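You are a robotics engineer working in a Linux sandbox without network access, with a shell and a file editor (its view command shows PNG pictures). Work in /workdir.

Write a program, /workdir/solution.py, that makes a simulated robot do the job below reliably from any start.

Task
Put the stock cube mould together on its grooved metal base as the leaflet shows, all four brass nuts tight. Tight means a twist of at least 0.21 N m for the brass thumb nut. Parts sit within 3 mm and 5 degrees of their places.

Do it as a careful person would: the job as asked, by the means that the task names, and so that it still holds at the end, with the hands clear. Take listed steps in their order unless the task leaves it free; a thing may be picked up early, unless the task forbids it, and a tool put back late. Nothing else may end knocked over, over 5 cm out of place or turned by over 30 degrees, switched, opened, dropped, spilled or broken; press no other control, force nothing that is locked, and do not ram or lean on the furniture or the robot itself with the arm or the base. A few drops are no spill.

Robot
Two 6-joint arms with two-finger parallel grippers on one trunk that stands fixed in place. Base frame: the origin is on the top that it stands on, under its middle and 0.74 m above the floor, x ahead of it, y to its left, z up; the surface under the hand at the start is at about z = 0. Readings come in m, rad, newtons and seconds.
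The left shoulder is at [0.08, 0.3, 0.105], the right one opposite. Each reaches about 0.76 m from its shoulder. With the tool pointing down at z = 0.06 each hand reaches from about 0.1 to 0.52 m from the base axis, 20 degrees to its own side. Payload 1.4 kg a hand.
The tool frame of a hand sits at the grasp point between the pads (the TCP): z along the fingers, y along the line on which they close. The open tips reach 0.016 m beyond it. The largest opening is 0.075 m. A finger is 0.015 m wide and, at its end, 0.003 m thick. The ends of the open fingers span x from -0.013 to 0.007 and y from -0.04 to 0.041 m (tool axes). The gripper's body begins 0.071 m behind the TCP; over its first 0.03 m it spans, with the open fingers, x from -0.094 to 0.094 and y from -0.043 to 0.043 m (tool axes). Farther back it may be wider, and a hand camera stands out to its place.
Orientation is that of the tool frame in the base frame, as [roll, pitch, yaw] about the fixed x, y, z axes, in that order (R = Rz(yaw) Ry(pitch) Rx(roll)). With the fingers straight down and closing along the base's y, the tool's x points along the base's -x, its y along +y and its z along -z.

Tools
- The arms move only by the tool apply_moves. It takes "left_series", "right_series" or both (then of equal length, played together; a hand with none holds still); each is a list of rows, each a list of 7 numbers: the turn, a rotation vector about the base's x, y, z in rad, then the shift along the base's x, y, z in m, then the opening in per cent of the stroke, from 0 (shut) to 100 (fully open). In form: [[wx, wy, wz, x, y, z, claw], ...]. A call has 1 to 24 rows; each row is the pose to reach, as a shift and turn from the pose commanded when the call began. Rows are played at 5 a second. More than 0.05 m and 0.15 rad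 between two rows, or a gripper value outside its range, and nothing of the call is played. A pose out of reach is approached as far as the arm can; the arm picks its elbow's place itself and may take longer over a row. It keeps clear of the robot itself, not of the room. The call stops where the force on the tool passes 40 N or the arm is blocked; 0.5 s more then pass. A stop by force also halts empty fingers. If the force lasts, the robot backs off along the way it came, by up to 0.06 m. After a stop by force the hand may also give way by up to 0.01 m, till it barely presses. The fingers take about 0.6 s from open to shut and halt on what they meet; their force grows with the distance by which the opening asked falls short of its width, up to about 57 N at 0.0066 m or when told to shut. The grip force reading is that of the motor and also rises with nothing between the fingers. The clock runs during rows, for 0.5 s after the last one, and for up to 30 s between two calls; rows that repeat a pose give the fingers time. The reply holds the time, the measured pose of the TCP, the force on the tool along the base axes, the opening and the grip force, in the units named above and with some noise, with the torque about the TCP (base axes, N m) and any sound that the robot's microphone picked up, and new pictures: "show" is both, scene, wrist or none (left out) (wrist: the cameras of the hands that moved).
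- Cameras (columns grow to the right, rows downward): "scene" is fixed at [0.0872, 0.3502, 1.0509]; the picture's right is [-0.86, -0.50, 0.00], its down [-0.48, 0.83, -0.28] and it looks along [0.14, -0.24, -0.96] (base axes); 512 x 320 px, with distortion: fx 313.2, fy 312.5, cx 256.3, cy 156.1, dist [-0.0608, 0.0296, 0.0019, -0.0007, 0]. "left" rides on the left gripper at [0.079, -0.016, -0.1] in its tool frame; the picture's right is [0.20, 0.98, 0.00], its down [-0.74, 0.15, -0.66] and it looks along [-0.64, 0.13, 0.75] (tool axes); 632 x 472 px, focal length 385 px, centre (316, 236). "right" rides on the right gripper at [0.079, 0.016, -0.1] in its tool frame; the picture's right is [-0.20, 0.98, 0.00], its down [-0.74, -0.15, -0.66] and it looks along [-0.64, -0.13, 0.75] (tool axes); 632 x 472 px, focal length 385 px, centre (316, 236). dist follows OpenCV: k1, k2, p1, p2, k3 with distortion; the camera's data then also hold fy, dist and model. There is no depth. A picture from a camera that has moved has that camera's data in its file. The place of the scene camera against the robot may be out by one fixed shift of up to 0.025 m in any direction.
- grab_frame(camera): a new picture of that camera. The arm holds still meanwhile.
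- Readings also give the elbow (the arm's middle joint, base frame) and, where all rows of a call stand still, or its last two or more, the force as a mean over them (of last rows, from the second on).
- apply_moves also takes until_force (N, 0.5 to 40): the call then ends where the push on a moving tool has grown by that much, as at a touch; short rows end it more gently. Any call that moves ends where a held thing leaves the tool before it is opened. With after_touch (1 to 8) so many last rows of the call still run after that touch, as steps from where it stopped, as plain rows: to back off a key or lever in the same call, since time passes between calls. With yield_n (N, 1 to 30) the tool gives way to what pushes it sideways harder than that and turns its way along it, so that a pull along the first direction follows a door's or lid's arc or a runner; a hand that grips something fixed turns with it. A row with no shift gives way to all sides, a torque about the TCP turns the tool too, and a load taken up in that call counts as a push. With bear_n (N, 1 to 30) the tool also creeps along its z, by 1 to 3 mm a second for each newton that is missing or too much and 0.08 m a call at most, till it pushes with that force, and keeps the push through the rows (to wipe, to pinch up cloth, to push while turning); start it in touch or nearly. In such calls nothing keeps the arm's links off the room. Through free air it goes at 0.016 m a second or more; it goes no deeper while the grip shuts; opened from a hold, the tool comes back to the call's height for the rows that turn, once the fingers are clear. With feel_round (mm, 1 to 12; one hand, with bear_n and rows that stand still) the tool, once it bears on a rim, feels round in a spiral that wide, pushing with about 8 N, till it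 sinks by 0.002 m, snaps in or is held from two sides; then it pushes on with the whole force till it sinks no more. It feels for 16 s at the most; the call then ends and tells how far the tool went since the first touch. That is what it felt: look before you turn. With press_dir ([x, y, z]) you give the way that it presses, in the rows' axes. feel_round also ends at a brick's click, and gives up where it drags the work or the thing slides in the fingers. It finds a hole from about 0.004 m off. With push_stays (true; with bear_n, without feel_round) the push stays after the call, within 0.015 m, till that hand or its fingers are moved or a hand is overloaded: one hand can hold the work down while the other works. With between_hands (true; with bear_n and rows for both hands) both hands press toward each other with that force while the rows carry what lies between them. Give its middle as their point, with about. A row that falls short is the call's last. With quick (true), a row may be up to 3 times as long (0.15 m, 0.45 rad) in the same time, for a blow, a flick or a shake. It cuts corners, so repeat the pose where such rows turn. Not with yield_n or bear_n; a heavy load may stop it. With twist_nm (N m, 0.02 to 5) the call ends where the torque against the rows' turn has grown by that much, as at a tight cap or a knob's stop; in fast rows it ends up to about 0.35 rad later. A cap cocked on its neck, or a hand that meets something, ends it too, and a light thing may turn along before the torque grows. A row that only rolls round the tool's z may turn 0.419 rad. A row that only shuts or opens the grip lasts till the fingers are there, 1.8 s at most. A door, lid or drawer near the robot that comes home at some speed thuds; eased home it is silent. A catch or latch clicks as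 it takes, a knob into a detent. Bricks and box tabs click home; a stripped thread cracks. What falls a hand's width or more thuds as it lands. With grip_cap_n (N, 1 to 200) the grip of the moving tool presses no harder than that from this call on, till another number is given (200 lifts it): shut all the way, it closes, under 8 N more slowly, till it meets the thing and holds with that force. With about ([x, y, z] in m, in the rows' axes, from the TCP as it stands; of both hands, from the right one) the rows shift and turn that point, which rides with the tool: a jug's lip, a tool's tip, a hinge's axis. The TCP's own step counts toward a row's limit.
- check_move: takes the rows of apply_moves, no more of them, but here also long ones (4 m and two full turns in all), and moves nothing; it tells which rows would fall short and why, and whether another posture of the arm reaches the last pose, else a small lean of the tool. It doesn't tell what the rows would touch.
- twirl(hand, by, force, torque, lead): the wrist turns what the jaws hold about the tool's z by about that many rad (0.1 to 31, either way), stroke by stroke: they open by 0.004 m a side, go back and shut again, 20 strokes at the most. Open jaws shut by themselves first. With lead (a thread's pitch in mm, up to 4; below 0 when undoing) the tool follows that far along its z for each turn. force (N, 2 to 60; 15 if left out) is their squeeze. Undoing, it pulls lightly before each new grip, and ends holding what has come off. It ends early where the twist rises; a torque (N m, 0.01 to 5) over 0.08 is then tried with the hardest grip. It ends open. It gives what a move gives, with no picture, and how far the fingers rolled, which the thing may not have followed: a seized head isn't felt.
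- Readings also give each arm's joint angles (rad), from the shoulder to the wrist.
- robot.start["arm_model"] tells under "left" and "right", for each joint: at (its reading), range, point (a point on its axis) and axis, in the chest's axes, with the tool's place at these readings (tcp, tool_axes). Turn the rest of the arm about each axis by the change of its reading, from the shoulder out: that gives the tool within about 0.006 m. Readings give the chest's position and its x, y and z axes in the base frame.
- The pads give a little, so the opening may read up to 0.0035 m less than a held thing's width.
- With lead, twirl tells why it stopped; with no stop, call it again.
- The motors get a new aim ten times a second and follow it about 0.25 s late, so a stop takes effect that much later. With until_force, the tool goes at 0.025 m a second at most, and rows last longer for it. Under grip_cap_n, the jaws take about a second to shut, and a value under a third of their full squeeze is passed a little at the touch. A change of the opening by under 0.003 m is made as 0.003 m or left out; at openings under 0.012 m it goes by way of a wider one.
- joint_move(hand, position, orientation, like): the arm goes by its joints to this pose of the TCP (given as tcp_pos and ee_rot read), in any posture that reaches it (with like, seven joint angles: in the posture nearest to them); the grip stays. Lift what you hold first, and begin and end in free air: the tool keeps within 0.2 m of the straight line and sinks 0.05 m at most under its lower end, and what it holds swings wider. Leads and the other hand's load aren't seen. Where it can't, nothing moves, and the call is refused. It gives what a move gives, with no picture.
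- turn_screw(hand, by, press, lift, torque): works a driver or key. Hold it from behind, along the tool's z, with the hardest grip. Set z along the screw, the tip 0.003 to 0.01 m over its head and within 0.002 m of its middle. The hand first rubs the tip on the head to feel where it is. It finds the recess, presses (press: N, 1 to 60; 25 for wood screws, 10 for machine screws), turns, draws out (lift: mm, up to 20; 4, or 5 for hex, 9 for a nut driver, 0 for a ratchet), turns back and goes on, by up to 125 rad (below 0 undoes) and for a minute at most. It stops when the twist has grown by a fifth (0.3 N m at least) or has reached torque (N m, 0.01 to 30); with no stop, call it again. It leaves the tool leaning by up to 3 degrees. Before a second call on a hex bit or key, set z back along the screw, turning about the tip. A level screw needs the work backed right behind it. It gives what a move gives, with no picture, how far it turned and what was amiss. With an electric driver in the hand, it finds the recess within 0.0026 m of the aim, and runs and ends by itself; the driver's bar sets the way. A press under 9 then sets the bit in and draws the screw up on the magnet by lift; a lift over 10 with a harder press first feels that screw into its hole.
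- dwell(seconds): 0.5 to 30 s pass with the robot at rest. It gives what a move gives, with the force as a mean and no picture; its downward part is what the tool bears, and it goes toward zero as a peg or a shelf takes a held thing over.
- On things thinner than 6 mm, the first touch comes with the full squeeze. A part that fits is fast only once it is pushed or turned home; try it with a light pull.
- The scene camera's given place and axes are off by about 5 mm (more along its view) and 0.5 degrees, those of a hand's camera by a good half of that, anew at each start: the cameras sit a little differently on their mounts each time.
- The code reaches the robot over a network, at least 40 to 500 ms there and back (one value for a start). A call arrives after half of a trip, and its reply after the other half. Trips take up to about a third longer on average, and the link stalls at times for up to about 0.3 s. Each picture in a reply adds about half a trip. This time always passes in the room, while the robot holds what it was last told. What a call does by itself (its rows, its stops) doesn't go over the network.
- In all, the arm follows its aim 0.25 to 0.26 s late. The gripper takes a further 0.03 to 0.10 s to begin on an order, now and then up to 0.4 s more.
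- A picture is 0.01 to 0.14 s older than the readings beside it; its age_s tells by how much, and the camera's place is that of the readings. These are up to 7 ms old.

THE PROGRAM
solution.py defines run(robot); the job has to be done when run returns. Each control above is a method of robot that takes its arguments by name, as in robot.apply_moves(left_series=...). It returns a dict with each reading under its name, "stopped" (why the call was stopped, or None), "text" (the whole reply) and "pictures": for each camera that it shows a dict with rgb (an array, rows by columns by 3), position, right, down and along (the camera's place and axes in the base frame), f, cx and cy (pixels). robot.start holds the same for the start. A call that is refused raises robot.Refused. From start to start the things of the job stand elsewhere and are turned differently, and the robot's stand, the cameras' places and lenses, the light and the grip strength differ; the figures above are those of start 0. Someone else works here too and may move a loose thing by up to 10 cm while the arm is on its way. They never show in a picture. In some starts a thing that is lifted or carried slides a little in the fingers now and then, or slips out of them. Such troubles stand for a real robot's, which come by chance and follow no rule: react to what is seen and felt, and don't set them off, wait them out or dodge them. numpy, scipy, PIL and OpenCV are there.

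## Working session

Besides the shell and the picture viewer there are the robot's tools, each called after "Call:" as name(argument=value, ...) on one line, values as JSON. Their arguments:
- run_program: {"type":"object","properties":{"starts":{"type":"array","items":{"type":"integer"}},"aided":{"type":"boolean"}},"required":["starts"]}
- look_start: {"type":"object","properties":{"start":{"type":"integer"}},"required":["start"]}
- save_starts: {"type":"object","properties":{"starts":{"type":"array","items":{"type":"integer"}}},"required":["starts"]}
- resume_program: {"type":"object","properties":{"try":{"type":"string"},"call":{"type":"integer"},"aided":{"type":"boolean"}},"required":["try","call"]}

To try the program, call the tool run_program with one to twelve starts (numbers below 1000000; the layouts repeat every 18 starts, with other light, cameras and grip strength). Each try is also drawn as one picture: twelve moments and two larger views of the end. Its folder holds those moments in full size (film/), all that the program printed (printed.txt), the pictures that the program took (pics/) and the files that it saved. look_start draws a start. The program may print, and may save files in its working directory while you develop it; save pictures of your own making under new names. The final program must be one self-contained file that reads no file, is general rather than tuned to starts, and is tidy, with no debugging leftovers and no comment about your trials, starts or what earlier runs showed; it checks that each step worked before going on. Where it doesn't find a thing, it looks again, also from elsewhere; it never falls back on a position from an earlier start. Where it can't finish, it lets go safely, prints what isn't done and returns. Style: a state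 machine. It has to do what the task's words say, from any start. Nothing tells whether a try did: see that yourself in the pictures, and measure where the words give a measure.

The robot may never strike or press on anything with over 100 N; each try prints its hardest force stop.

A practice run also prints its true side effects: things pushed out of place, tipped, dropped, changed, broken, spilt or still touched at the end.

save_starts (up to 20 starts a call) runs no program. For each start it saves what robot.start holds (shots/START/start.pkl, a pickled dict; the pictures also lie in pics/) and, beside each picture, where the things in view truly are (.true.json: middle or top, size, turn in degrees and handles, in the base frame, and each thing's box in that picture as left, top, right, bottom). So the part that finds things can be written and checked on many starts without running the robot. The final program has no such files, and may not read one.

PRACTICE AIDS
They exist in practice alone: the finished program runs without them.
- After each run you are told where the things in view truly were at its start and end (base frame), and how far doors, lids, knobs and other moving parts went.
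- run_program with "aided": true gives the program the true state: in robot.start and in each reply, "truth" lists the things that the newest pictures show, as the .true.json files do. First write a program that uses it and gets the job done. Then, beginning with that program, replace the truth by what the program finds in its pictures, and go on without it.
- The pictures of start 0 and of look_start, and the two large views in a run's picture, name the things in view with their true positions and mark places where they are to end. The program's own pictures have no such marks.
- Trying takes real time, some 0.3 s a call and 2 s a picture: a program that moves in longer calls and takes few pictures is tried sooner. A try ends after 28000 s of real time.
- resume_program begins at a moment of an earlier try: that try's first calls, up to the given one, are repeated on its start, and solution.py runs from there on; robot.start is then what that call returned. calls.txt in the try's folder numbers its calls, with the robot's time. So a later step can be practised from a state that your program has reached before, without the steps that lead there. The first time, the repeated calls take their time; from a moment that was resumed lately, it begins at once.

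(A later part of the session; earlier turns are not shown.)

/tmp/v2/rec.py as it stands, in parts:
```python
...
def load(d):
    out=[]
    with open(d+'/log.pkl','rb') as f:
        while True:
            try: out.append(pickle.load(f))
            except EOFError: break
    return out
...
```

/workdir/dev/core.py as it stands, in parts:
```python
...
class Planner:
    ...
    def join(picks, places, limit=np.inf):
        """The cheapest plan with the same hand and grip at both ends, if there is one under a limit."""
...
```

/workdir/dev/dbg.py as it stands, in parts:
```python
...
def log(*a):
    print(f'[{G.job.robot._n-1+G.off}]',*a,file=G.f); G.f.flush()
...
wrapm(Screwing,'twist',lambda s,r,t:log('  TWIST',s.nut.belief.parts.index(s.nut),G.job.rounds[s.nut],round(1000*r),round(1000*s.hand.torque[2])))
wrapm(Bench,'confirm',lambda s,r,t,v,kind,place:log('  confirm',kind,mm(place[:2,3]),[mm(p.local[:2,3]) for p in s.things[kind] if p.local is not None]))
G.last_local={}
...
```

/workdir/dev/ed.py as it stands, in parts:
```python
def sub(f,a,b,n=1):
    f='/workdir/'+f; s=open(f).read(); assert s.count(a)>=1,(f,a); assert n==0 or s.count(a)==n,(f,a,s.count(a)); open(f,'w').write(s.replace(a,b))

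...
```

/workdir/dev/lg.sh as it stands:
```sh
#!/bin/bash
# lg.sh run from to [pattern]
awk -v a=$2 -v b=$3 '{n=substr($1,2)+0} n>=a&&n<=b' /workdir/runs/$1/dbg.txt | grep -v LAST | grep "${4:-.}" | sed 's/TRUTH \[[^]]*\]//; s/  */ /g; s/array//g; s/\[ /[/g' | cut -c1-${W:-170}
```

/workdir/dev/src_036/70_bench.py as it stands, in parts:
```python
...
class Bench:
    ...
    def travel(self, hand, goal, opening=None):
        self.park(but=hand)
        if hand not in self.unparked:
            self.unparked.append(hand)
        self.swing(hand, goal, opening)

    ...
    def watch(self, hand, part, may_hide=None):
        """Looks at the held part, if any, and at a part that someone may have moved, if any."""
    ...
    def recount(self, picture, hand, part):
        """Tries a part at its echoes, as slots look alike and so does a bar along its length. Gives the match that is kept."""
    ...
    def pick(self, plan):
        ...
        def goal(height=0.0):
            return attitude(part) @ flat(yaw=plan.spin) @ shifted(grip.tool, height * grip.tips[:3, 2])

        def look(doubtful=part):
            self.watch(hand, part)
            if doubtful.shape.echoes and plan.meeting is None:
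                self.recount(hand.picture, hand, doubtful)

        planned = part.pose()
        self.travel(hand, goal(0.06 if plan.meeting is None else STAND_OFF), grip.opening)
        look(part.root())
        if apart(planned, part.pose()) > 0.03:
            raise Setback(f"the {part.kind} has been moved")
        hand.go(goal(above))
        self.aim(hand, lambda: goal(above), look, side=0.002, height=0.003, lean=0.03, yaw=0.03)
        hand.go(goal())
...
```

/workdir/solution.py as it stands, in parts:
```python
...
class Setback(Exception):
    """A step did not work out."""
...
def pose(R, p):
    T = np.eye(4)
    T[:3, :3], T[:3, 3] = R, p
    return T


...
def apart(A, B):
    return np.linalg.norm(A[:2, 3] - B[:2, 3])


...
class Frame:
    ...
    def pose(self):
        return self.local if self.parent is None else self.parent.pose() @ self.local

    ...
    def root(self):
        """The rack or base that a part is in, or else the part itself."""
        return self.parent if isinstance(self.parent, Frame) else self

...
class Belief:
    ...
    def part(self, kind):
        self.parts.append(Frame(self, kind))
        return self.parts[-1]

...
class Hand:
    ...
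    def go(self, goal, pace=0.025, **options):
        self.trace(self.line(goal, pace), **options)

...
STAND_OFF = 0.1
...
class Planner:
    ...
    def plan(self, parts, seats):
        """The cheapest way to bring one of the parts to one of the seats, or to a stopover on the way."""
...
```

```bash
cd /workdir; cat > dev/bm.py <<'E'
"""Base motion during screwing in logged aided runs."""
import sys,pickle,numpy as np,glob,re
from rec import load
for run in sys.argv[1:]:
    d='/workdir/runs/'+run
    try: L=load(d)
    except Exception as e: continue
    st=[(int(re.match(r'\[(\d+)',l).group(1)),l.split('STROKES')[1].strip()) for l in open(d+'/dbg.txt') if 'STROKES' in l]
    if not st: continue
    off=int(re.match(r'\[(\d+)',open(d+'/dbg.txt').readline()).group(1))
    B=[(n+off,*u['centre'][:2],u['yaw']) for n,name,kw,r,dt in L for u in (r.get('truth') or []) if u['name']=='mould base']
    if not B: continue
    B=np.array(B); out=[]
    for (a,t),(b,_) in zip(st,st[1:]+[(10**6,'')]):
        x=B[(B[:,0]>=a)&(B[:,0]<=b+3)]
        if len(x): out.append('%s %s %.0fmm %.0fd'%(t.split()[0][0],t.split()[2],1000*np.linalg.norm(x[-1,1:3]-x[0,1:3]),(x[-1,3]-x[0,3]+90)%180-90))
    print(run,' | '.join(out))
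E
cd dev; python3 bm.py $(cd ../runs; ls -d 02[0-9]_* 03[0-5]_* | while read r; do [ -f $r/dbg.txt ] && grep -q STROKES $r/dbg.txt && echo $r; done)
```

```text
027_start186 r 0.0 0mm 0d | r 0.1 0mm 0d | r 0.0 0mm 0d | r 0.3 0mm 0d | r 0.0 0mm 0d | r 0.1 0mm 0d | r 0.0 0mm 0d | r 0.2 0mm 0d | r 0.0 0mm 0d | r 0.1 0mm 0d | r 0.0 0mm 0d | r 0.2 0mm 0d
027_start187 r 0.0 0mm 0d | r 0.0 0mm 0d | r 0.1 0mm 0d | r 0.0 0mm 0d | r 0.0 0mm 0d | r 0.0 0mm -1d | r 0.1 0mm 0d | r 0.0 0mm 0d | r 0.0 0mm 0d | r 0.0 0mm 0d | r 0.1 0mm 0d | r 0.0 0mm 0d
027_start190 r 0.2 0mm 0d | r 0.0 0mm 0d | r 0.5 0mm 0d | l 0.1 0mm 0d | r 0.2 0mm 0d | r 0.0 0mm 0d | r 0.5 0mm 0d | l 0.1 0mm 0d | r 0.2 0mm 0d | r 0.0 0mm 0d | r 0.5 0mm 0d | r 0.5 0mm 0d | l 0.1 0mm 0d
027_start197 r 0.4 0mm 0d | r 0.0 0mm 0d | l 0.4 0mm 0d | l 0.0 0mm 0d | r 0.4 0mm 0d | r 0.0 0mm 0d | l 0.4 0mm 0d | l 0.0 0mm 0d | r 0.4 0mm 0d | r 0.0 0mm 0d | l 0.4 0mm 0d | l 0.0 0mm 0d
027_start213 l 0.0 0mm 0d | l 0.2 0mm 0d | l 0.0 0mm 0d | l 0.1 0mm 0d | l 0.0 0mm 0d | l 0.2 0mm 0d | l 0.0 0mm 0d | l 0.1 0mm 0d | l 0.0 0mm 0d | l 0.2 0mm 0d | l 0.0 0mm 0d | l 0.1 0mm 0d
028_start195 l 0.0 0mm 0d | l 0.3 0mm 0d | l 0.0 0mm 0d | l 0.1 0mm 0d | l 0.0 0mm 0d | l 0.2 0mm 0d | l 0.0 0mm 0d | l 0.1 0mm 0d | l 0.0 0mm 0d | l 0.2 0mm 0d | l 0.0 0mm 0d | l 0.1 0mm 0d
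028_start220 r 0.1 0mm 0d | r 0.0 0mm 0d | r 0.4 0mm 0d | r 0.0 0mm 0d | r 0.1 0mm 0d | r 0.0 0mm 0d | r 0.4 0mm 0d | l 0.0 0mm 0d | r 0.1 0mm 0d | r 0.0 0mm 0d | r 0.4 0mm 0d | l 0.0 0mm 0d
028_start222 r 0.0 0mm 0d | r 0.1 0mm 0d | r 0.0 1mm 0d | r 0.3 0mm 0d | r 0.0 0mm 0d | r 0.1 0mm 0d | r 0.0 0mm 0d | r 0.2 0mm 0d | r 0.0 0mm 0d | r 0.1 1mm 0d | r 0.0 0mm 0d | r 0.2 0mm 0d
028_start223 r 0.1 1mm 0d | r 0.0 0mm 0d | r 0.1 0mm 0d | r 0.0 0mm 0d | r 0.0 0mm 0d | r 0.0 0mm 0d | r 0.1 1mm 0d | r 0.0 0mm 0d | r 0.0 0mm 0d | r 0.0 0mm 0d | r 0.1 0mm 0d | r 0.0 0mm 0d
028_start224 l 0.0 0mm 0d | l 0.1 0mm 0d | l 0.0 0mm 0d | l 0.0 0mm -1d | l 0.0 0mm 0d | l 0.1 0mm 0d | l 0.0 0mm 0d | l 0.0 0mm 0d | l 0.0 0mm 1d | l 0.1 0mm 0d | l 0.0 0mm -1d | l 0.0 0mm 0d
028_start226 r 0.2 0mm 0d | r 0.0 0mm 0d | r 0.5 0mm 0d | l 0.1 0mm 0d | r 0.2 0mm 0d | r 0.0 0mm 0d | r 0.5 0mm 0d | r 0.5 0mm 0d | r 0.5 0mm 0d | l 0.6 0mm 0d | l 0.1 0mm 0d | r 0.2 0mm 0d | r 0.0 0mm 0d | r 0.5 0mm 0d | l 0.1 0mm 0d
028_start232 r 0.2 0mm 0d | r 0.0 0mm 0d | r 0.5 0mm 0d | l 0.0 0mm 0d | r 0.2 0mm 0d | r 0.0 0mm 0d | r 0.5 0mm 0d | l 0.0 0mm 0d | r 0.2 0mm 0d | r 0.0 0mm 0d | r 0.5 0mm 0d | l 0.0 0mm 0d
028_start233 r 0.4 0mm 0d | r 0.0 0mm 0d | l 0.4 0mm 0d | l 0.0 0mm 0d | r 0.4 0mm 0d | r 0.0 0mm 0d | l 0.4 0mm 0d | l 0.0 0mm 0d | r 0.4 0mm 0d | r 0.0 0mm 0d | l 0.4 0mm 0d | l 0.0 0mm 0d
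031_start306 l 0.2 0mm 0d | l 0.0 0mm 0d | l 0.1 0mm 0d | l 0.0 0mm 0d | l 0.2 0mm 0d | l 0.0 0mm 0d | l 0.1 0mm 0d | l 0.0 0mm 0d | l 0.2 0mm 0d | l 0.0 0mm 0d | l 0.1 0mm 0d | l 0.0 0mm 0d
031_start309 r 0.0 0mm 0d | r 0.3 0mm 0d | l 0.0 0mm 0d | l 0.1 0mm 0d | r 0.0 0mm 0d | r 0.3 0mm 0d | l 0.0 0mm 0d | l 0.1 0mm 0d | r 0.0 0mm 0d | r 0.3 0mm 0d | l 0.0 0mm 0d | l 0.1 0mm 0d
031_start314 l 0.0 0mm 0d | l 0.1 0mm 0d | l 0.0 0mm 0d | l 0.0 0mm 0d | l 0.0 0mm 0d | l 0.1 0mm 0d | l 0.0 0mm 0d | l 0.0 0mm 0d | l 0.0 0mm 0d | l 0.1 0mm 0d | l 0.0 0mm 0d | l 0.0 0mm 0d
031_start315 l 0.0 0mm 0d | l 0.0 0mm 0d | l 0.0 0mm 0d | l 0.0 0mm 0d | l 0.0 0mm -1d | l 0.0 0mm 0d | l 0.0 0mm 0d | l 0.0 0mm 0d | l 0.0 0mm 0d | l 0.0 0mm 0d | l 0.0 0mm 0d | l 0.0 0mm 0d
031_start316 r 0.2 0mm 0d | r 0.0 0mm 0d | r 0.5 0mm 0d | l 0.6 0mm 0d | l 0.1 0mm 0d | r 0.2 0mm 0d | r 0.0 0mm 0d | r 0.4 0mm 0d | l 0.1 0mm 0d | r 0.2 0mm 0d | r 0.0 0mm 0d | r 0.4 0mm 0d | l 0.1 0mm 0d
031_start319 l 0.0 0mm 0d | l 0.0 0mm 0d | l 0.0 0mm 0d | l 0.0 0mm 0d | l 0.0 0mm 0d | l 0.0 0mm 0d | l 0.0 0mm 0d | l 0.0 0mm 0d | l 0.0 0mm 0d | l 0.0 0mm 0d | l 0.0 0mm 0d | l 0.0 0mm 0d
```

```bash
cd /workdir; python3 - <<'E'
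import sys; sys.path.insert(0,'dev')
from ed import sub
sub('dev/dbg.py',"lambda s,r,t,v,kind,place:log('  confirm'","lambda s,r,t,v,kind,place,own:log('  confirm'")
sub('src/70_bench.py','''        def look(doubtful=part):
            self.watch(hand, part)
            if doubtful.shape.echoes and plan.meeting is None:
                self.recount(hand.picture, hand, doubtful)

        planned = part.pose()
        self.travel(hand, goal(0.06 if plan.meeting is None else STAND_OFF), grip.opening)
        look(part.root())
        if apart(planned, part.pose()) > 0.03:
            raise Setback(f"the {part.kind} has been moved")
        hand.go(goal(above))
''','''        def look(doubtful=part, within=0.012):
            expected = part.pose()
            self.watch(hand, part)
            if doubtful.shape.echoes and plan.meeting is None:
                self.recount(hand.picture, hand, doubtful)
            if apart(expected, part.pose()) > within:
                raise Setback(f"the {part.kind} has been moved")

        self.travel(hand, goal(0.06 if plan.meeting is None else STAND_OFF), grip.opening)
        look(part.root(), 0.03)
        hand.go(goal(above))
''')
E
grep -n "def apart" -A3 src/*.py; dev/mk.sh False; cat solution.py
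```

```text
src/00_head.py:122:def apart(A, B):
src/00_head.py-123-    return np.linalg.norm(A[:2, 3] - B[:2, 3])
src/00_head.py-124-
src/00_head.py-125-
import sys; sys.path.insert(0,'/workdir/dev')
import dbg
def run(robot): dbg.main(robot,resume=None,stop=lambda j:False)
```

Call:
run_program(starts=[436,447,432], aided=true)

```text
start 436: the program ran to its end; ended at 2478 s after 1260 calls; force stops 1, the hardest at 40 N; side effects: none; picture: runs/037_start436/film.png
truly, at the start (base frame, m): mould base middle [0.381, -0.075, 0.039], turned -96.0 degrees; long slat middle [0.21, 0.207, 0.025], turned -103.0 degrees; long slat middle [0.239, 0.2, 0.025], turned -103.0 degrees; long slat middle [0.268, 0.194, 0.025], turned -103.0 degrees; long slat middle [0.297, 0.187, 0.025], turned -103.0 degrees; cross slat middle [0.434, 0.276, 0.021], turned 4.0 degrees; cross slat middle [0.436, 0.244, 0.021], turned 4.0 degrees; cross slat middle [0.438, 0.213, 0.021], turned 4.0 degrees; cross slat middle [0.44, 0.181, 0.021], turned 4.0 degrees; cross slat middle [0.442, 0.149, 0.021], turned 4.0 degrees; cross slat middle [0.444, 0.117, 0.021], turned 4.0 degrees; mould lid middle [0.436, -0.331, 0.018], turned -75.0 degrees; clamp bar middle [0.237, -0.338, 0.006], turned -87.0 degrees; clamp bar middle [0.3, -0.368, 0.006], turned -85.0 degrees; brass thumb nut middle [0.168, -0.183, 0.008], turned 141.0 degrees; brass thumb nut middle [0.097, -0.433, 0.008], turned 80.0 degrees
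truly, at the end (base frame, m): mould base middle [0.381, -0.074, 0.039], turned -95.0 degrees; mould lid middle [0.382, -0.074, 0.058], turned 84.0 degrees; clamp bar middle [0.386, -0.015, 0.06], turned -6.0 degrees; clamp bar middle [0.376, -0.134, 0.06], turned -5.0 degrees; brass thumb nut middle [0.307, -0.007, 0.074], turned -63.0 degrees; brass thumb nut middle [0.455, -0.142, 0.074], turned 77.0 degrees; brass thumb nut middle [0.296, -0.127, 0.074], turned 49.0 degrees; brass thumb nut middle [0.467, -0.022, 0.074], turned -160.0 degrees; handle post middle [0.193, -0.79, 0.056], turned -90.0 degrees; thumb knob middle [0.133, -0.79, 0.023], turned -90.0 degrees; peg board middle [0.163, -0.79, 0.015], turned -90.0 degrees; sesame oil cruet middle [0.123, -0.872, 0.044], turned -90.0 degrees; slat holder middle [0.251, 0.197, 0.008], turned -104.0 degrees; pepper shaker middle [0.196, -0.872, 0.038], turned -90.0 degrees
carry: right arm: stopped in row 4 (right hand): the held thing left the tool; the commanded pose is now the measured one
pick: the right arm has met something
pick: the right arm has met something
pick: right arm: stopped in row 2 (right hand): the force on the tool passed its limit at 40 N (the readings are from after the stop); the commanded pose is now the measured one
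pick: the right arm has met something
pick: the right arm has met something
pick: the right arm has met something
pick: the right arm has met something
pick: the right arm has met something
inspect: the nut isn't where it was
The mould is together and its four nuts are tight.

start 447: the program ran to its end; ended at 2035 s after 1089 calls; force stops 0; side effects: none; picture: runs/037_start447/film.png
truly, at the start (base frame, m): mould base middle [0.368, 0.11, 0.039], turned -90.0 degrees; long slat middle [0.231, 0.359, 0.025], turned -74.0 degrees; long slat middle [0.26, 0.367, 0.025], turned -74.0 degrees; long slat middle [0.288, 0.376, 0.025], turned -74.0 degrees; long slat middle [0.317, 0.384, 0.025], turned -74.0 degrees; cross slat middle [0.46, 0.457, 0.021], turned 13.0 degrees; cross slat middle [0.467, 0.426, 0.021], turned 13.0 degrees; cross slat middle [0.474, 0.395, 0.021], turned 13.0 degrees; cross slat middle [0.481, 0.364, 0.021], turned 13.0 degrees; cross slat middle [0.488, 0.333, 0.021], turned 13.0 degrees; cross slat middle [0.495, 0.302, 0.021], turned 13.0 degrees; mould lid middle [0.461, -0.136, 0.018], turned 90.0 degrees; clamp bar middle [0.349, -0.125, 0.006], turned -92.0 degrees; clamp bar middle [0.302, -0.15, 0.006], turned -90.0 degrees; brass thumb nut middle [0.508, 0.089, 0.008], turned 10.0 degrees; brass thumb nut middle [0.173, 0.005, 0.008], turned -64.0 degrees
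truly, at the end (base frame, m): mould base middle [0.368, 0.11, 0.039], turned -90.0 degrees; cross slat middle [0.368, 0.125, 0.034], turned 0.0 degrees; mould lid middle [0.368, 0.108, 0.059], turned 90.0 degrees; clamp bar middle [0.368, 0.05, 0.06], turned 0.0 degrees; clamp bar middle [0.367, 0.169, 0.06], turned 0.0 degrees; brass thumb nut middle [0.448, 0.17, 0.074], turned -56.0 degrees; brass thumb nut middle [0.448, 0.05, 0.074], turned 72.0 degrees; brass thumb nut middle [0.288, 0.05, 0.074], turned 73.0 degrees; brass thumb nut middle [0.288, 0.17, 0.074], turned -52.0 degrees; handle post middle [0.193, -0.59, 0.056], turned -90.0 degrees; thumb knob middle [0.133, -0.59, 0.023], turned -90.0 degrees; peg board middle [0.163, -0.59, 0.015], turned -90.0 degrees; sesame oil cruet middle [0.123, -0.672, 0.044], turned -90.0 degrees; pepper shaker middle [0.196, -0.672, 0.038], turned -90.0 degrees; salt shaker middle [0.123, -0.745, 0.038], turned -90.0 degrees; slat holder middle [0.273, 0.371, 0.008], turned -73.0 degrees
pick: the lid has been moved
pick: the lid isn't where it was
The mould is together and its four nuts are tight.

start 432: the program ran to its end; ended at 2077 s after 979 calls; force stops 0; side effects: none; picture: runs/037_start432/film.png
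truly, at the start (base frame, m): mould base middle [0.371, 0.114, 0.039], turned -95.0 degrees; long slat middle [0.19, 0.41, 0.025], turned -126.0 degrees; long slat middle [0.214, 0.392, 0.025], turned -126.0 degrees; long slat middle [0.238, 0.375, 0.025], turned -126.0 degrees; long slat middle [0.263, 0.357, 0.025], turned -126.0 degrees; cross slat middle [0.451, 0.484, 0.021], turned 2.0 degrees; cross slat middle [0.452, 0.452, 0.021], turned 2.0 degrees; cross slat middle [0.454, 0.421, 0.021], turned 2.0 degrees; cross slat middle [0.455, 0.389, 0.021], turned 2.0 degrees; cross slat middle [0.456, 0.357, 0.021], turned 2.0 degrees; cross slat middle [0.457, 0.325, 0.021], turned 2.0 degrees; mould lid middle [0.409, -0.16, 0.018], turned -89.0 degrees; clamp bar middle [0.272, -0.346, 0.006], turned -10.0 degrees; clamp bar middle [0.157, -0.202, 0.006], turned -84.0 degrees; brass thumb nut middle [0.508, 0.071, 0.008], turned -82.0 degrees; brass thumb nut middle [0.281, -0.148, 0.008], turned -86.0 degrees
truly, at the end (base frame, m): mould base middle [0.371, 0.114, 0.039], turned -95.0 degrees; mould lid middle [0.371, 0.114, 0.058], turned -95.0 degrees; clamp bar middle [0.365, 0.055, 0.06], turned -5.0 degrees; clamp bar middle [0.375, 0.174, 0.06], turned -5.0 degrees; brass thumb nut middle [0.445, 0.047, 0.074], turned -14.0 degrees; brass thumb nut middle [0.455, 0.167, 0.074], turned -61.0 degrees; brass thumb nut middle [0.296, 0.18, 0.074], turned 8.0 degrees; brass thumb nut middle [0.286, 0.061, 0.074], turned -178.0 degrees; handle post middle [0.193, -0.59, 0.056], turned -90.0 degrees; thumb knob middle [0.133, -0.59, 0.023], turned -90.0 degrees; peg board middle [0.163, -0.59, 0.015], turned -90.0 degrees; sesame oil cruet middle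 [0.123, -0.672, 0.044], turned -90.0 degrees; pepper shaker middle [0.196, -0.672, 0.038], turned -90.0 degrees; slat holder middle [0.226, 0.384, 0.008], turned -126.0 degrees; salt shaker middle [0.123, -0.745, 0.038], turned -90.0 degrees; rice vinegar cruet middle [0.196, -0.745, 0.044], turned -90.0 degrees
The mould is together and its four nuts are tight.
```

```bash
cd /workdir; cat dev/src_036/*.py > solution.py; grep -n "SETBACK\|PLAN\|HUNT\|FORGET\|STROKES\|INSPECT" runs/037_start436/dbg.txt | sed 's/TRUTH \[[^]]*\]//; s/  */ /g; s/array//g; s/\[ /[/g' | cut -c1-230 | sed -n '22,90p'; cd dev; python3 bm.py 037_start436 037_start447 037_start432
```

```text
616:[418] INSPECT lid#9 [0.8 0.1 0.7 -2.3 1.2 -1.4] inbase [-1.1 0.9 59. ] yaw 84.0 tilt 0 [0.041, 0.076]
620:[418] PLAN (0.53, 'right', 'bar#4', 'tilt', 0.0, ([-30., 0., 4.]), 'seat', '', '', ([-60., 0., 54.])) 0.5s
666:[445] INSPECT bar#4 [0.7 0.3 -0. -0.1 -0.6 3. ] inbase [59.2 1.2 60. ] yaw -5.0 tilt 0 [0.054, 0.066]
670:[445] PLAN (0.75, 'right', 'bar#3', 'tilt', 0.1, ([-30., 0., 4.]), 'seat', '', '', ([60., 0., 54.])) 0.3s
720:[474] INSPECT bar#3 [0.1 0.1 -0.2 4.6 -1. -6. ] inbase [-60.3 -0.3 60. ] yaw -6.0 tilt 0 [0.054, 0.066]
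724:[474] PLAN (0.17, 'right', 'nut#8', 'tilt', 0.0, ([0., 0., 5.]), 'seat', '', '', ([-60., 80., 73.])) 1.4s
734:[482] SETBACK right arm: stopped in row 4 (right hand): the held thing left the tool; the commanded pose is now the measured one
738:[483] FORGET nut#8 [259.9 -512.3 40.9]
767:[494] HUNT nut#8 [259.9 -512.3] 10s ('mid [244.6 -467.8 9. ] x [-82.7 56.3 -1.9] z [1.6 -1.1 -100. ]', None, False, '')
770:[494] PLAN (0.2, 'right', 'nut#6', 'tilt', 0.0, ([0., 0., 5.]), 'seat', '', '', ([-60., 80., 73.])) 1.4s
806:[521] INSPECT nut#6 [-0.3 0.2 0.3 -4.3 -2.6 0. ] inbase [60.6 -79.1 81. ] yaw 58.0 tilt 0 [0.073, 0.089]
810:[522] PLAN (0.31, 'right', 'nut#5', 'tilt', 0.0, ([0., 0., 5.]), 'seat', '', '', ([60., 80., 73.])) 2.3s
850:[553] INSPECT nut#5 [-0.5 0.1 0.3 -4.8 -3.4 -0. ] inbase [-59.9 -80.7 81. ] yaw -63.0 tilt 0 [0.073, 0.089]
854:[554] PLAN (1.52, 'right', 'nut#7', 'tilt', -0.2, ([0., 0., 5.]), 'seat', '', '', ([-60., -80., 73.])) 1.4s
904:[594] INSPECT nut#7 [-0.1 0. 0.4 -3.2 -1.2 0. ] inbase [60.3 79.6 81. ] yaw 101.0 tilt 0 [0.073, 0.089]
908:[595] PLAN (0.5, 'right', 'nut#8', 'tilt', 0.6, ([0.1, 0. , 15. ]), 'RELAY', '', '', ([230. , 0. , 17.6])) 1.6s
916:[604] SETBACK the right arm has met something
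922:[607] PLAN (0.56, 'right', 'nut#8', 'tilt', 0.6, ([0.1, 0. , 15. ]), 'RELAY', '', '', ([230. , 0. , 17.5])) 2.0s
930:[618] SETBACK the right arm has met something
936:[620] PLAN (1.17, 'right', 'nut#8', 'tilt', 0.6, ([0.1, 0. , 15. ]), 'RELAY', '', '', ([230. , 0. , 17.5])) 1.1s
942:[625] SETBACK right arm: stopped in row 2 (right hand): the force on the tool passed its limit at 40 N (the readings are from after the stop); the commanded pose is now the measured one
948:[627] PLAN (1.39, 'right', 'nut#8', 'tilt', 0.5, ([0.1, 0. , 15. ]), 'RELAY', '', '', ([230. , 0. , 17.5])) 1.3s
958:[641] SETBACK the right arm has met something
964:[644] PLAN (1.4, 'right', 'nut#8', 'tilt', 0.5, ([0.1, 0. , 15. ]), 'RELAY', '', '', ([230. , 0. , 17.5])) 1.6s
974:[657] SETBACK the right arm has met something
980:[660] PLAN (1.75, 'right', 'nut#8', 'tilt', -0.6, ([0.1, 0. , 15. ]), 'RELAY', '', '', ([230. , 0. , 17.5])) 1.7s
988:[672] SETBACK the right arm has met something
994:[675] PLAN (1.84, 'right', 'nut#8', 'tilt', -0.6, ([0.1, 0. , 15. ]), 'RELAY', '', '', ([230. , 0. , 17.5])) 1.7s
1002:[686] SETBACK the right arm has met something
1008:[689] PLAN (2.19, 'right', 'nut#8', 'tilt', -0.6, ([0.1, 0. , 15. ]), 'RELAY', '', '', ([230. , 0. , 17.5])) 1.6s
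1020:[705] SETBACK the right arm has met something
1026:[708] PLAN (2.33, 'right', 'nut#8', 'tilt', -0.6, ([0.1, 0. , 15. ]), 'RELAY', '', '', ([230. , 0. , 17.5])) 1.7s
1053:[733] SETBACK the nut isn't where it was
1056:[733] FORGET nut#8 [230. 0. 17.5]
1088:[747] HUNT nut#8 [230. 0.] 12s ('mid [232. -13.7 8. ] x [-99.5 -9.8 0. ] z [0. 0. 100.]', None, True, ' inbase [-50.8 -154. 8. ] yaw 139.0 tilt 0 [0.0, 0.016]')
1091:[747] PLAN (0.48, 'left', 'nut#8', 'tilt', 0.5, ([0., 0., 5.]), 'seat', '', '', ([60., -80., 73.])) 0.4s
1131:[779] INSPECT nut#8 [-0.5 -0.3 0.1 5.1 -6.6 -0. ] inbase [-59.3 81.1 81. ] yaw -147.0 tilt 0 [0.073, 0.089]
1135:[779] STROKES right tilt 0.1 span 3.2 0.6s
1226:[862] STROKES right tilt 0.0 span 3.2 0.8s
1303:[933] STROKES right tilt 0.4 span 2.2 0.4s
1401:[1025] STROKES right tilt 0.0 span 3.2 1.0s
1478:[1094] STROKES right tilt 0.1 span 3.2 0.6s
1510:[1115] STROKES right tilt 0.0 span 3.2 0.9s
1539:[1131] STROKES right tilt 0.4 span 2.3 0.5s
1611:[1182] STROKES left tilt 0.0 span 3.2 1.0s
1653:[1209] STROKES right tilt 0.1 span 3.2 0.6s
1671:[1222] STROKES right tilt 0.0 span 3.2 0.8s
1689:[1233] STROKES right tilt 0.4 span 2.4 0.4s
1707:[1246] STROKES left tilt 0.0 span 3.2 1.0s
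037_start436 r 0.1 0mm 0d | r 0.0 0mm 0d | r 0.4 0mm 0d | r 0.0 0mm 0d | r 0.1 0mm 0d | r 0.0 0mm 0d | r 0.4 0mm 0d | l 0.0 0mm 0d | r 0.1 0mm 0d | r 0.0 0mm 0d | r 0.4 0mm 0d | l 0.0 0mm 0d
037_start447 l 0.0 0mm 0d | l 0.2 0mm 0d | l 0.0 0mm 0d | l 0.1 0mm 0d | l 0.0 0mm 0d | l 0.2 0mm 0d | l 0.0 0mm 0d | l 0.1 0mm 0d | l 0.0 0mm 0d | l 0.2 0mm 0d | l 0.0 0mm 0d | l 0.1 0mm 0d
037_start432 l 0.2 0mm 0d | l 0.0 0mm 0d | l 0.1 0mm 0d | l 0.0 0mm 0d | l 0.2 0mm 0d | l 0.0 0mm 0d | l 0.1 0mm 0d | l 0.0 0mm 0d | l 0.2 0mm 0d | l 0.0 0mm 0d | l 0.1 0mm 0d | l 0.0 0mm 0d
```

```bash
cd /workdir; W=190 dev/lg.sh 037_start436 594 735 | grep -v "STATE" | head -130
```

```text
[594] obs r OK b364:0.90 n83:0.88 0.4s F [-2.9 -1.9 -1.5] op 41.8
[594] INSPECT nut#7 [-0.1 0. 0.4 -3.2 -1.2 0. ] inbase [60.3 79.6 81. ] yaw 101.0 tilt 0 [0.073, 0.089]
[595] PLAN (0.5, 'right', 'nut#8', 'tilt', 0.6, ([0.1, 0. , 15. ]), 'RELAY', '', '', ([230. , 0. , 17.6])) 1.6s
[596] travel right [-0.2 -1.2 -0.4 -2.9 2.7 3.4]
[597] obs r OK n81:0.76 | n81:0.77 0.2s F [0.2 0.3 1.7] op 41.8
[598] go [-0.3 -0.2 0.3 -5.4 2.7 0.8] F [0.7 0.8 1.4]
[599] obs r OK n81:0.75 | n81:0.75 0.2s F [0. 0.8 0.4] op 41.8
[600] go [0.9 -1.3 -2.7 -7.1 -4.7 1.6] F [0. 4.7 10.8]
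[601] obs r OK n80:0.72 | n80:0.73 0.2s F [0.2 5. 10.1] op 41.8
[604] SETBACK the right arm has met something
[605] go [1.4 -1. 0.5 -2.9 -6.3 -0.2] F [-0.1 -0.1 -2.1]
[607] PLAN (0.56, 'right', 'nut#8', 'tilt', 0.6, ([0.1, 0. , 15. ]), 'RELAY', '', '', ([230. , 0. , 17.5])) 2.0s
[609] travel right [-0.9 0.3 0.6 1.3 3.4 2.1]
[610] obs r OK n83:0.82 0.1s F [0.9 0.4 1.9] op 41.8
[611] go [-0.6 -1.1 0.4 1.2 2.1 -3.9] F [0.1 -1.5 1.2]
[612] obs r OK n79:0.78 | n79:0.77 0.2s F [0.7 0.2 1.1] op 41.8
[613] go [0.9 -1.5 -2.2 -8.4 -4.4 -1.9] F [-1.6 0.7 7.2]
[614] obs r OK n79:0.72 | n79:0.75 0.2s F [-2.1 -1.7 7.4] op 41.8
[618] SETBACK the right arm has met something
[619] go [0.4 -1.7 2.8 -1.6 -0.2 2.4] F [-0.7 -0.3 -1.8]
[620] PLAN (1.17, 'right', 'nut#8', 'tilt', 0.6, ([0.1, 0. , 15. ]), 'RELAY', '', '', ([230. , 0. , 17.5])) 1.1s
[621] travel right [1.1 1.8 -2.8 -0.1 -7.9 -2.6]
[622] obs r OK n82:0.77 | n82:0.79 0.2s F [0.6 0.3 0.6] op 41.8
[623] go [1.5 -0.1 0.5 1.7 -4.2 -1.1] F [-0.4 -0.3 0.6]
[624] obs r OK n80:0.78 | n80:0.78 0.2s F [-0.2 -0.3 1.1] op 41.8
[625] SETBACK right arm: stopped in row 2 (right hand): the force on the tool passed its limit at 40 N (the readings are from after the stop); the commanded pose is now the measured one
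[626] go [-0.1 -1.1 1.8 0.2 0.2 -2.2] F [-0.8 0.4 -2.7]
[627] PLAN (1.39, 'right', 'nut#8', 'tilt', 0.5, ([0.1, 0. , 15. ]), 'RELAY', '', '', ([230. , 0. , 17.5])) 1.3s
[630] travel right [0.6 1.3 -2.6 -2.3 -8.2 0.8]
[631] obs r OK n81:0.79 | n81:0.80 0.2s F [0. -0.7 0.7] op 41.8
[632] go [0.8 0.8 -0.1 5.7 4.3 1.3] F [1.3 -0.8 1.2]
[633] obs r OK n81:0.77 | n81:0.78 0.2s F [-0.6 0.2 1. ] op 41.8
[634] go [1.3 -0.8 -2.2 0.1 1.5 -0.6] F [-3.2 -1. 8.6]
[635] obs r OK n79:0.76 | n79:0.75 0.2s F [-2.9 -2. 7.5] op 41.8
[637] settle 2 [1.3 -0.8 -1.9 -0.6 1.4 1.3]
[638] obs r OK n79:0.74 | n79:0.75 0.2s F [-3.2 0. 9.4] op 42.2
[641] SETBACK the right arm has met something
[642] go [-0.8 -0.7 1. -1.5 -2. -2.3] F [-0.9 0.9 -1.7]
[644] PLAN (1.4, 'right', 'nut#8', 'tilt', 0.5, ([0.1, 0. , 15. ]), 'RELAY', '', '', ([230. , 0. , 17.5])) 1.6s
[646] travel right [1. 0.7 -2.2 0.2 2.9 -3.1]
[647] obs r OK n81:0.74 | n81:0.76 0.2s F [0.2 -0.3 1.4] op 41.8
[648] go [-0. 0.3 1.3 -1. -2. 5.3] F [-0.5 0.3 0.6]
[649] obs r OK n81:0.73 | n81:0.74 0.2s F [-0.1 -0.1 1.5] op 41.8
[650] go [0.8 -0.5 -1.9 -1.2 -6.7 0.2] F [-0.3 1.2 6.4]
[651] obs r OK n80:0.74 | n80:0.75 0.2s F [0.6 1.6 7.3] op 41.8
[654] settle 3 [0.7 -0.7 -2.3 7.7 2.4 -13.5]
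[655] obs r OK n81:0.75 | n81:0.74 0.2s F [1.1 2.6 10. ] op 41.8
[657] SETBACK the right arm has met something
[658] go [0.6 -0.4 1.6 -2.6 -5.9 4.4] F [-0.4 -0.7 -1.5]
[660] PLAN (1.75, 'right', 'nut#8', 'tilt', -0.6, ([0.1, 0. , 15. ]), 'RELAY', '', '', ([230. , 0. , 17.5])) 1.7s
[664] travel right [-0.7 -0.6 -0.5 -0.6 1.6 -5. ]
[665] obs r OK n56:0.86 0.0s F [0.7 -0.1 0.7] op 41.8
[666] go [0.3 -0.2 -0.4 0.9 4.9 -4.9] F [-0.4 0.9 0.8]
[667] obs r OK n62:0.74 | n62:0.76 0.2s F [-0.5 -0.7 0.6] op 41.8
[668] go [1.2 0.4 -2.8 4.9 -10. 0.4] F [0. 4.1 6.7]
[669] obs r OK n61:0.75 | n61:0.76 0.2s F [-0.6 4.1 6.9] op 42.2
[672] SETBACK the right arm has met something
[673] go [-0.1 0.2 1.2 -0.6 -5. 2. ] F [-0.3 0.3 -0.6]
[675] PLAN (1.84, 'right', 'nut#8', 'tilt', -0.6, ([0.1, 0. , 15. ]), 'RELAY', '', '', ([230. , 0. , 17.5])) 1.7s
[678] travel right [1.5 -1.5 -0.4 6.5 -3.4 2.2]
[679] obs r OK n56:0.85 0.0s F [0.2 -0.6 0.9] op 41.8
[680] go [-0.8 1.3 0.1 3.4 3.4 2. ] F [-0.7 0. 1.3]
[681] obs r OK n62:0.75 | n62:0.76 0.2s F [-0.9 0. 0. ] op 41.8
[682] go [-0.2 -1. -2.7 -13.6 1.6 3.1] F [-5.1 -1.4 7. ]
[683] obs r OK n63:0.64 | n63:0.70 0.2s F [-4.2 -0.7 6.5] op 41.8
[686] SETBACK the right arm has met something
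[687] go [-0.5 -0.2 0.6 0.2 -0.9 2.9] F [-1.4 -0.2 -1.3]
[689] PLAN (2.19, 'right', 'nut#8', 'tilt', -0.6, ([0.1, 0. , 15. ]), 'RELAY', '', '', ([230. , 0. , 17.5])) 1.6s
[691] travel right [-0.6 -0.2 0. 29.7 34.7 -3.4]
[692] obs r OK n65:0.84 0.0s F [-1.3 2.3 0.3] op 41.8
[693] go [2.6 0.4 -1.5 -1.7 -4.6 2.6] F [-0.1 0.8 1.1]
[694] obs r OK n59:0.79 | n59:0.81 0.2s F [0.3 0.4 1.6] op 41.8
[696] settle 2 [-0.9 1.3 1.5 -4. 6.7 8.2]
[697] obs r OK n56:0.79 | n56:0.79 0.2s F [-1.7 1.2 0.1] op 41.8
[698] go [-2.1 1.6 -3.5 3.3 10.9 0.8] F [3.7 0.2 6.9]
[699] obs r OK n60:0.79 | n60:0.78 0.2s F [2. -1.5 7.3] op 41.8
[702] settle 3 [-2. 1.5 -3.1 9.5 1.4 -14. ]
[703] obs r OK n63:0.74 | n63:0.76 0.2s F [7.3 -2.4 9.5] op 41.5
[705] SETBACK the right arm has met something
[706] go [1.6 -0.7 2. -4.2 -6.3 0.6] F [1.6 -0.2 -0.7]
[708] PLAN (2.33, 'right', 'nut#8', 'tilt', -0.6, ([0.1, 0. , 15. ]), 'RELAY', '', '', ([230. , 0. , 17.5])) 1.7s
[709] travel right [-0.2 1.6 -2.3 10.4 2.9 -2.7]
[710] obs r OK n56:0.73 | n56:0.78 0.2s F [-0.2 -1. 1.1] op 41.8
[711] go [0.2 -2. 1.5 -7.7 -1.5 -0.9] F [-1. 1.3 0. ]
[712] obs r OK n60:0.72 | n60:0.78 0.2s F [-0.7 0.8 0.3] op 41.8
[713] go [-0.8 0.4 -3. 2.6 0.6 -1.1] F [-1.5 -0.4 0.7]
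[714] obs r OK n63:0.70 | n62:0.74 0.2s F [-0.7 -0.2 -0.7] op 41.8
[717] settle 3 [-0.3 0.6 -2.4 1.1 0.2 -1.2]
[718] obs r OK n63:0.72 | n63:0.74 0.2s F [-0.8 -1.7 4. ] op 41.8
[721] settle 3 [-0.5 0.7 -2.4 1.5 0.6 -1.1]
[722] open 0 -> 0.0265 51.0 F [-0.7 -0.1 5. ] T [-40. 0. 0.]
[723] go [0.7 -1.1 8.6 -17.7 -10.3 1.3] F [-0.1 -1.9 -1.4]
[724] obs r OK n47:0.41 | n49:0.66 | n47:0.80 0.2s F [-0.4 0.4 -2.7] op 26.5
[724] rel [-106.9 12.6 -451.7 1750.2 -179.9 -2365.7] 
[727] travel right [1.5 2.3 2. 9.1 -1.3 5. ]
[728] obs r OK n47:0.73 | n47:0.80 0.7s F [-0.2 0.1 0.5] op 26.5
[728] rel [41.4 0.8 -15.4 -8.6 -20.2 -0.9] 
[729] go [3.9 1. 0.1 3. -12.3 -5. ] F [0.2 -0.1 -0.3]
[730] step [-0.8 -1.5 -2.8 -7.5 -1.7 1.6] F [-0.5 -0.3 0.9] T [-50. 30. 20.] 
[730] go [-0.8 -1.5 -2.8 -7.5 -1.7 1.6] F [-0.5 -0.3 0.9]
[732] open 0.042 -> 0.0425 0.0 F [-1.4 -0.5 0.9] T [-50. 20. -60.]
[733] go [-2.7 -0.9 -1.3 -7.2 6.7 3.8] F [-0.8 0. -1.8]
[733] SETBACK the nut isn't where it was
[733] FORGET nut#8 [230. 0. 17.5]
[734] go [-0.2 0.6 -0.7 2.5 -0.5 1.4] F [0. 1.4 -0.8]
```

```bash
cd /workdir; sed -n 110,240p src/60_plan.py
```

```text
    def reaches(self, part, sites, rise, ways):
        """For each way (a hand and a grip), the feasible reaches at some sites, which come with the part's pose there."""
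        found = collections.defaultdict(list)
        for (hand, grip), (site, T) in itertools.product(ways, sites):
            round_from_above = part.kind == "nut" and np.sin(tilt_of(T)) < 0.3
            for spin in hand.heading_to(T) - yaw_of(T) + np.arange(-1.8, 1.9, 0.45) if round_from_above else (0.0, np.pi):
                tool = T @ flat(yaw=spin) @ grip.tool
                cost = self.strain(hand, tool, rise, grip.opening, part)
                if cost < FEASIBLE:
                    found[hand, grip].append(Reach(hand, part, site, spin, tool, cost + self.aversion(hand, tool)))
        return found

    def picks(self, part, choice=None):
        if (hand := part.parent) not in self.hands:
            return self.reaches(part, [(None, attitude(part))], 0.02, itertools.product(self.hands, choice or GRIPS[part.kind]))
        if hand.grip in SIDE_GRIPS[part.kind] and not choice:
            return self.takeovers(part, hand, hand.grip)
        return {(hand, hand.grip): [Reach(hand, part, None, 0.0, None, 0.0)]}

    def takeovers(self, part, giver, hold):
        """The reaches with which the other hand can take a part from the giver, each hand staying on its own side."""
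        ways = [(hand, grip) for hand in self.hands for grip in GRIPS[part.kind] if hand is not giver and grip.tips[0, 3] > 0.02]
        found = collections.defaultdict(list)
        for meeting in MEETINGS:
            offer = meeting @ hold.tool
            if offer[1, 2] * giver.outward < -0.3 and (cost := self.strain(giver, offer, 0.02, hold.opening, part, 0.1)) < 1:
                for way, reaches in self.reaches(part, [(meeting, meeting)], 0.04, ways).items():
                    for reach in reaches:
                        gap = np.linalg.norm(apply(reach.tool - offer, (-0.02, 0, -0.052))) - 0.145
                        if gap > 0 and reach.hand.solve(shifted(reach.tool, STAND_OFF * meeting[:3, 2]))[1] > 0.04:
                            reach.cost += cost + np.exp(-gap / 0.015)
                            found[way].append(reach)
        return found

    def places(self, part, targets, ways=None):
        rise = GATES[part.kind] if targets[0].seat else 0.015
        ways = itertools.product(self.hands, GRIPS[part.kind]) if ways is None else ways
        return self.reaches(part, [(target, where(target)) for target in targets], rise, ways)

    @staticmethod
    def join(picks, places, limit=np.inf):
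        """The cheapest plan with the same hand and grip at both ends, if there is one under a limit."""
        pairs = [(way[1].cost + pick.cost + place.cost, way, pick, place)
                 for way in picks for pick in picks[way] for place in places.get(way, ())]
        for cost, (hand, grip), pick, place in sorted(pairs, key=lambda pair: pair[0]):
            if cost < limit and pick.allowed and place.allowed:
                target = place.site._replace(local=place.site.local @ flat(yaw=place.spin))
                return Plan(cost, hand, pick.part, pick.site, grip, pick.spin, target)
        return None

    def slots(self, part):
        """The empty slots that a part fits into."""
        racks = self.belief.known("long rack", part.kind.replace("slat", "rack")) if part.kind.endswith("slat") else []
        return [Target(rack, flat(0, y, RACK_FLOOR), False) for rack in racks for y in rack.shape.slots
                if all(other is rack or abs(y - other.local[1, 3]) > 0.01 for other in self.belief.family(rack))]

    def spots(self, part, yaws, lean=(0, 0, 0)):
        """Targets on the bare table for a part that leans by a turn, those between the arms first."""
        rest = pose(turn(lean), 0)
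        rest = raised(rest, -apply(rest, [(0, 0, 0), *part.shape.edges[:, :3]])[:, 2].min())
        points = itertools.product(np.arange(0.14, 0.45, 0.03), np.arange(-0.36, 0.37, 0.03))
        for (x, y), yaw in itertools.product(sorted(points, key=lambda point: np.hypot(point[0] - 0.24, point[1])), yaws):
            if self.room.vacant(part, T := flat(x, y, 0, yaw) @ rest):
                yield Target(None, T, False)

    def stopovers(self, part):
        """Places where a part can be set down upright to be gripped anew."""
        return self.slots(part) if part.kind.endswith("slat") else self.spots(part, YAWS[:1 if part.kind == "nut" else 6])

    def put_down(self, part, picks):
        """The cheapest plan to one of the first few places within reach. A nut is righted as far as the wrist can rock."""
        if not picks:
            return None
        _, grip = next(iter(picks))
        if grip in SIDE_GRIPS[part.kind]:
            targets = self.spots(part, YAWS, ON_ITS_SIDE)
        elif grip in GRIPS[part.kind]:
            targets = self.stopovers(part)
        else:
            leans = np.maximum(tilt_of(grip.tips) - np.array([1.25, 1.0, 0.6]), 0)
            targets = (target for lean in leans for target in itertools.islice(self.spots(part, YAWS, EY * lean), 300))
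        plans = (self.join(picks, self.places(part, [target], picks)) for target in itertools.islice(targets, 1000))
        return cheapest(itertools.islice(filter(None, plans), 12))

    def plan(self, parts, seats):
        """The cheapest way to bring one of the parts to one of the seats, or to a stopover on the way."""
        picks, places = {part: self.picks(part) for part in parts}, self.places(parts[0], seats)
        parts = sorted(parts, key=lambda part: min((pick.cost for some in picks[part].values() for pick in some), default=np.inf))
        best, first = None, parts[0]
        for part in parts[1:]:
            best = self.join(picks[part], places, best.cost if best else np.inf) or best
        best = self.route(first, picks[first], places, best) if picks[first] else None
        if best or first.parent in self.hands:
            return best
        return self.tumble(first) if first.kind == "nut" else self.salvage(first, places)

    def route(self, part, picks, places, best=None):
        """Improves on the best plan so far, if need be by way of a stopover."""
        best = self.join(picks, places, best.cost if best else np.inf) or best
        if best is None or best.cost > BEARABLE:
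            for count, stop in enumerate(itertools.islice(self.stopovers(part), 60)):
                there, limit = self.places(part, [stop]), best.cost - 1 if best else np.inf
                first = self.join(picks, there, limit)
                if first and (second := self.join(there, places, limit - first.cost)):
                    best = first._replace(cost=first.cost + second.cost + 1)
                if best and count >= 10:
                    break
        return best

    def salvage(self, part, places):
        """A plan to pick up a part that lies on its side: for the other hand to take over, or else to lay it between the arms."""
        picks, plans, tried = self.picks(part, SIDE_GRIPS[part.kind]), [], collections.Counter()
        options = [(grip.cost + reach.cost, hand, grip, reach) for (hand, grip), reaches in picks.items() for reach in reaches]
        for cost, hand, grip, reach in sorted(options, key=lambda option: option[0]):
            tried[hand] += 1
            if tried[hand] <= (4 if plans else 8) and reach.allowed:
                if rest := self.route(part, self.takeovers(part, hand, grip), places):
                    plans.append(Plan(cost + rest.cost, hand, part, None, grip, reach.spin, rest.target))
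        return cheapest(plans) or self.put_down(part, picks)

    def tumble(self, nut):
        """A plan to set a fallen nut down turned toward upright. Its y has to be level."""
        tips = flat(z=0.011) @ pose(turn(-EY * tilt_of(nut.pose())), 0) @ flat(z=-0.004)
        choice = [grip for yaw in (0, np.pi) for grip in grips(tips @ flat(yaw=yaw), (0,), 0.027, 0.042)]
        return self.put_down(nut, self.picks(nut, choice))

    def aside(self, part):
        """A plan to set a held part down anywhere safe."""
        return self.put_down(part, self.picks(part, [part.parent.grip]))
```

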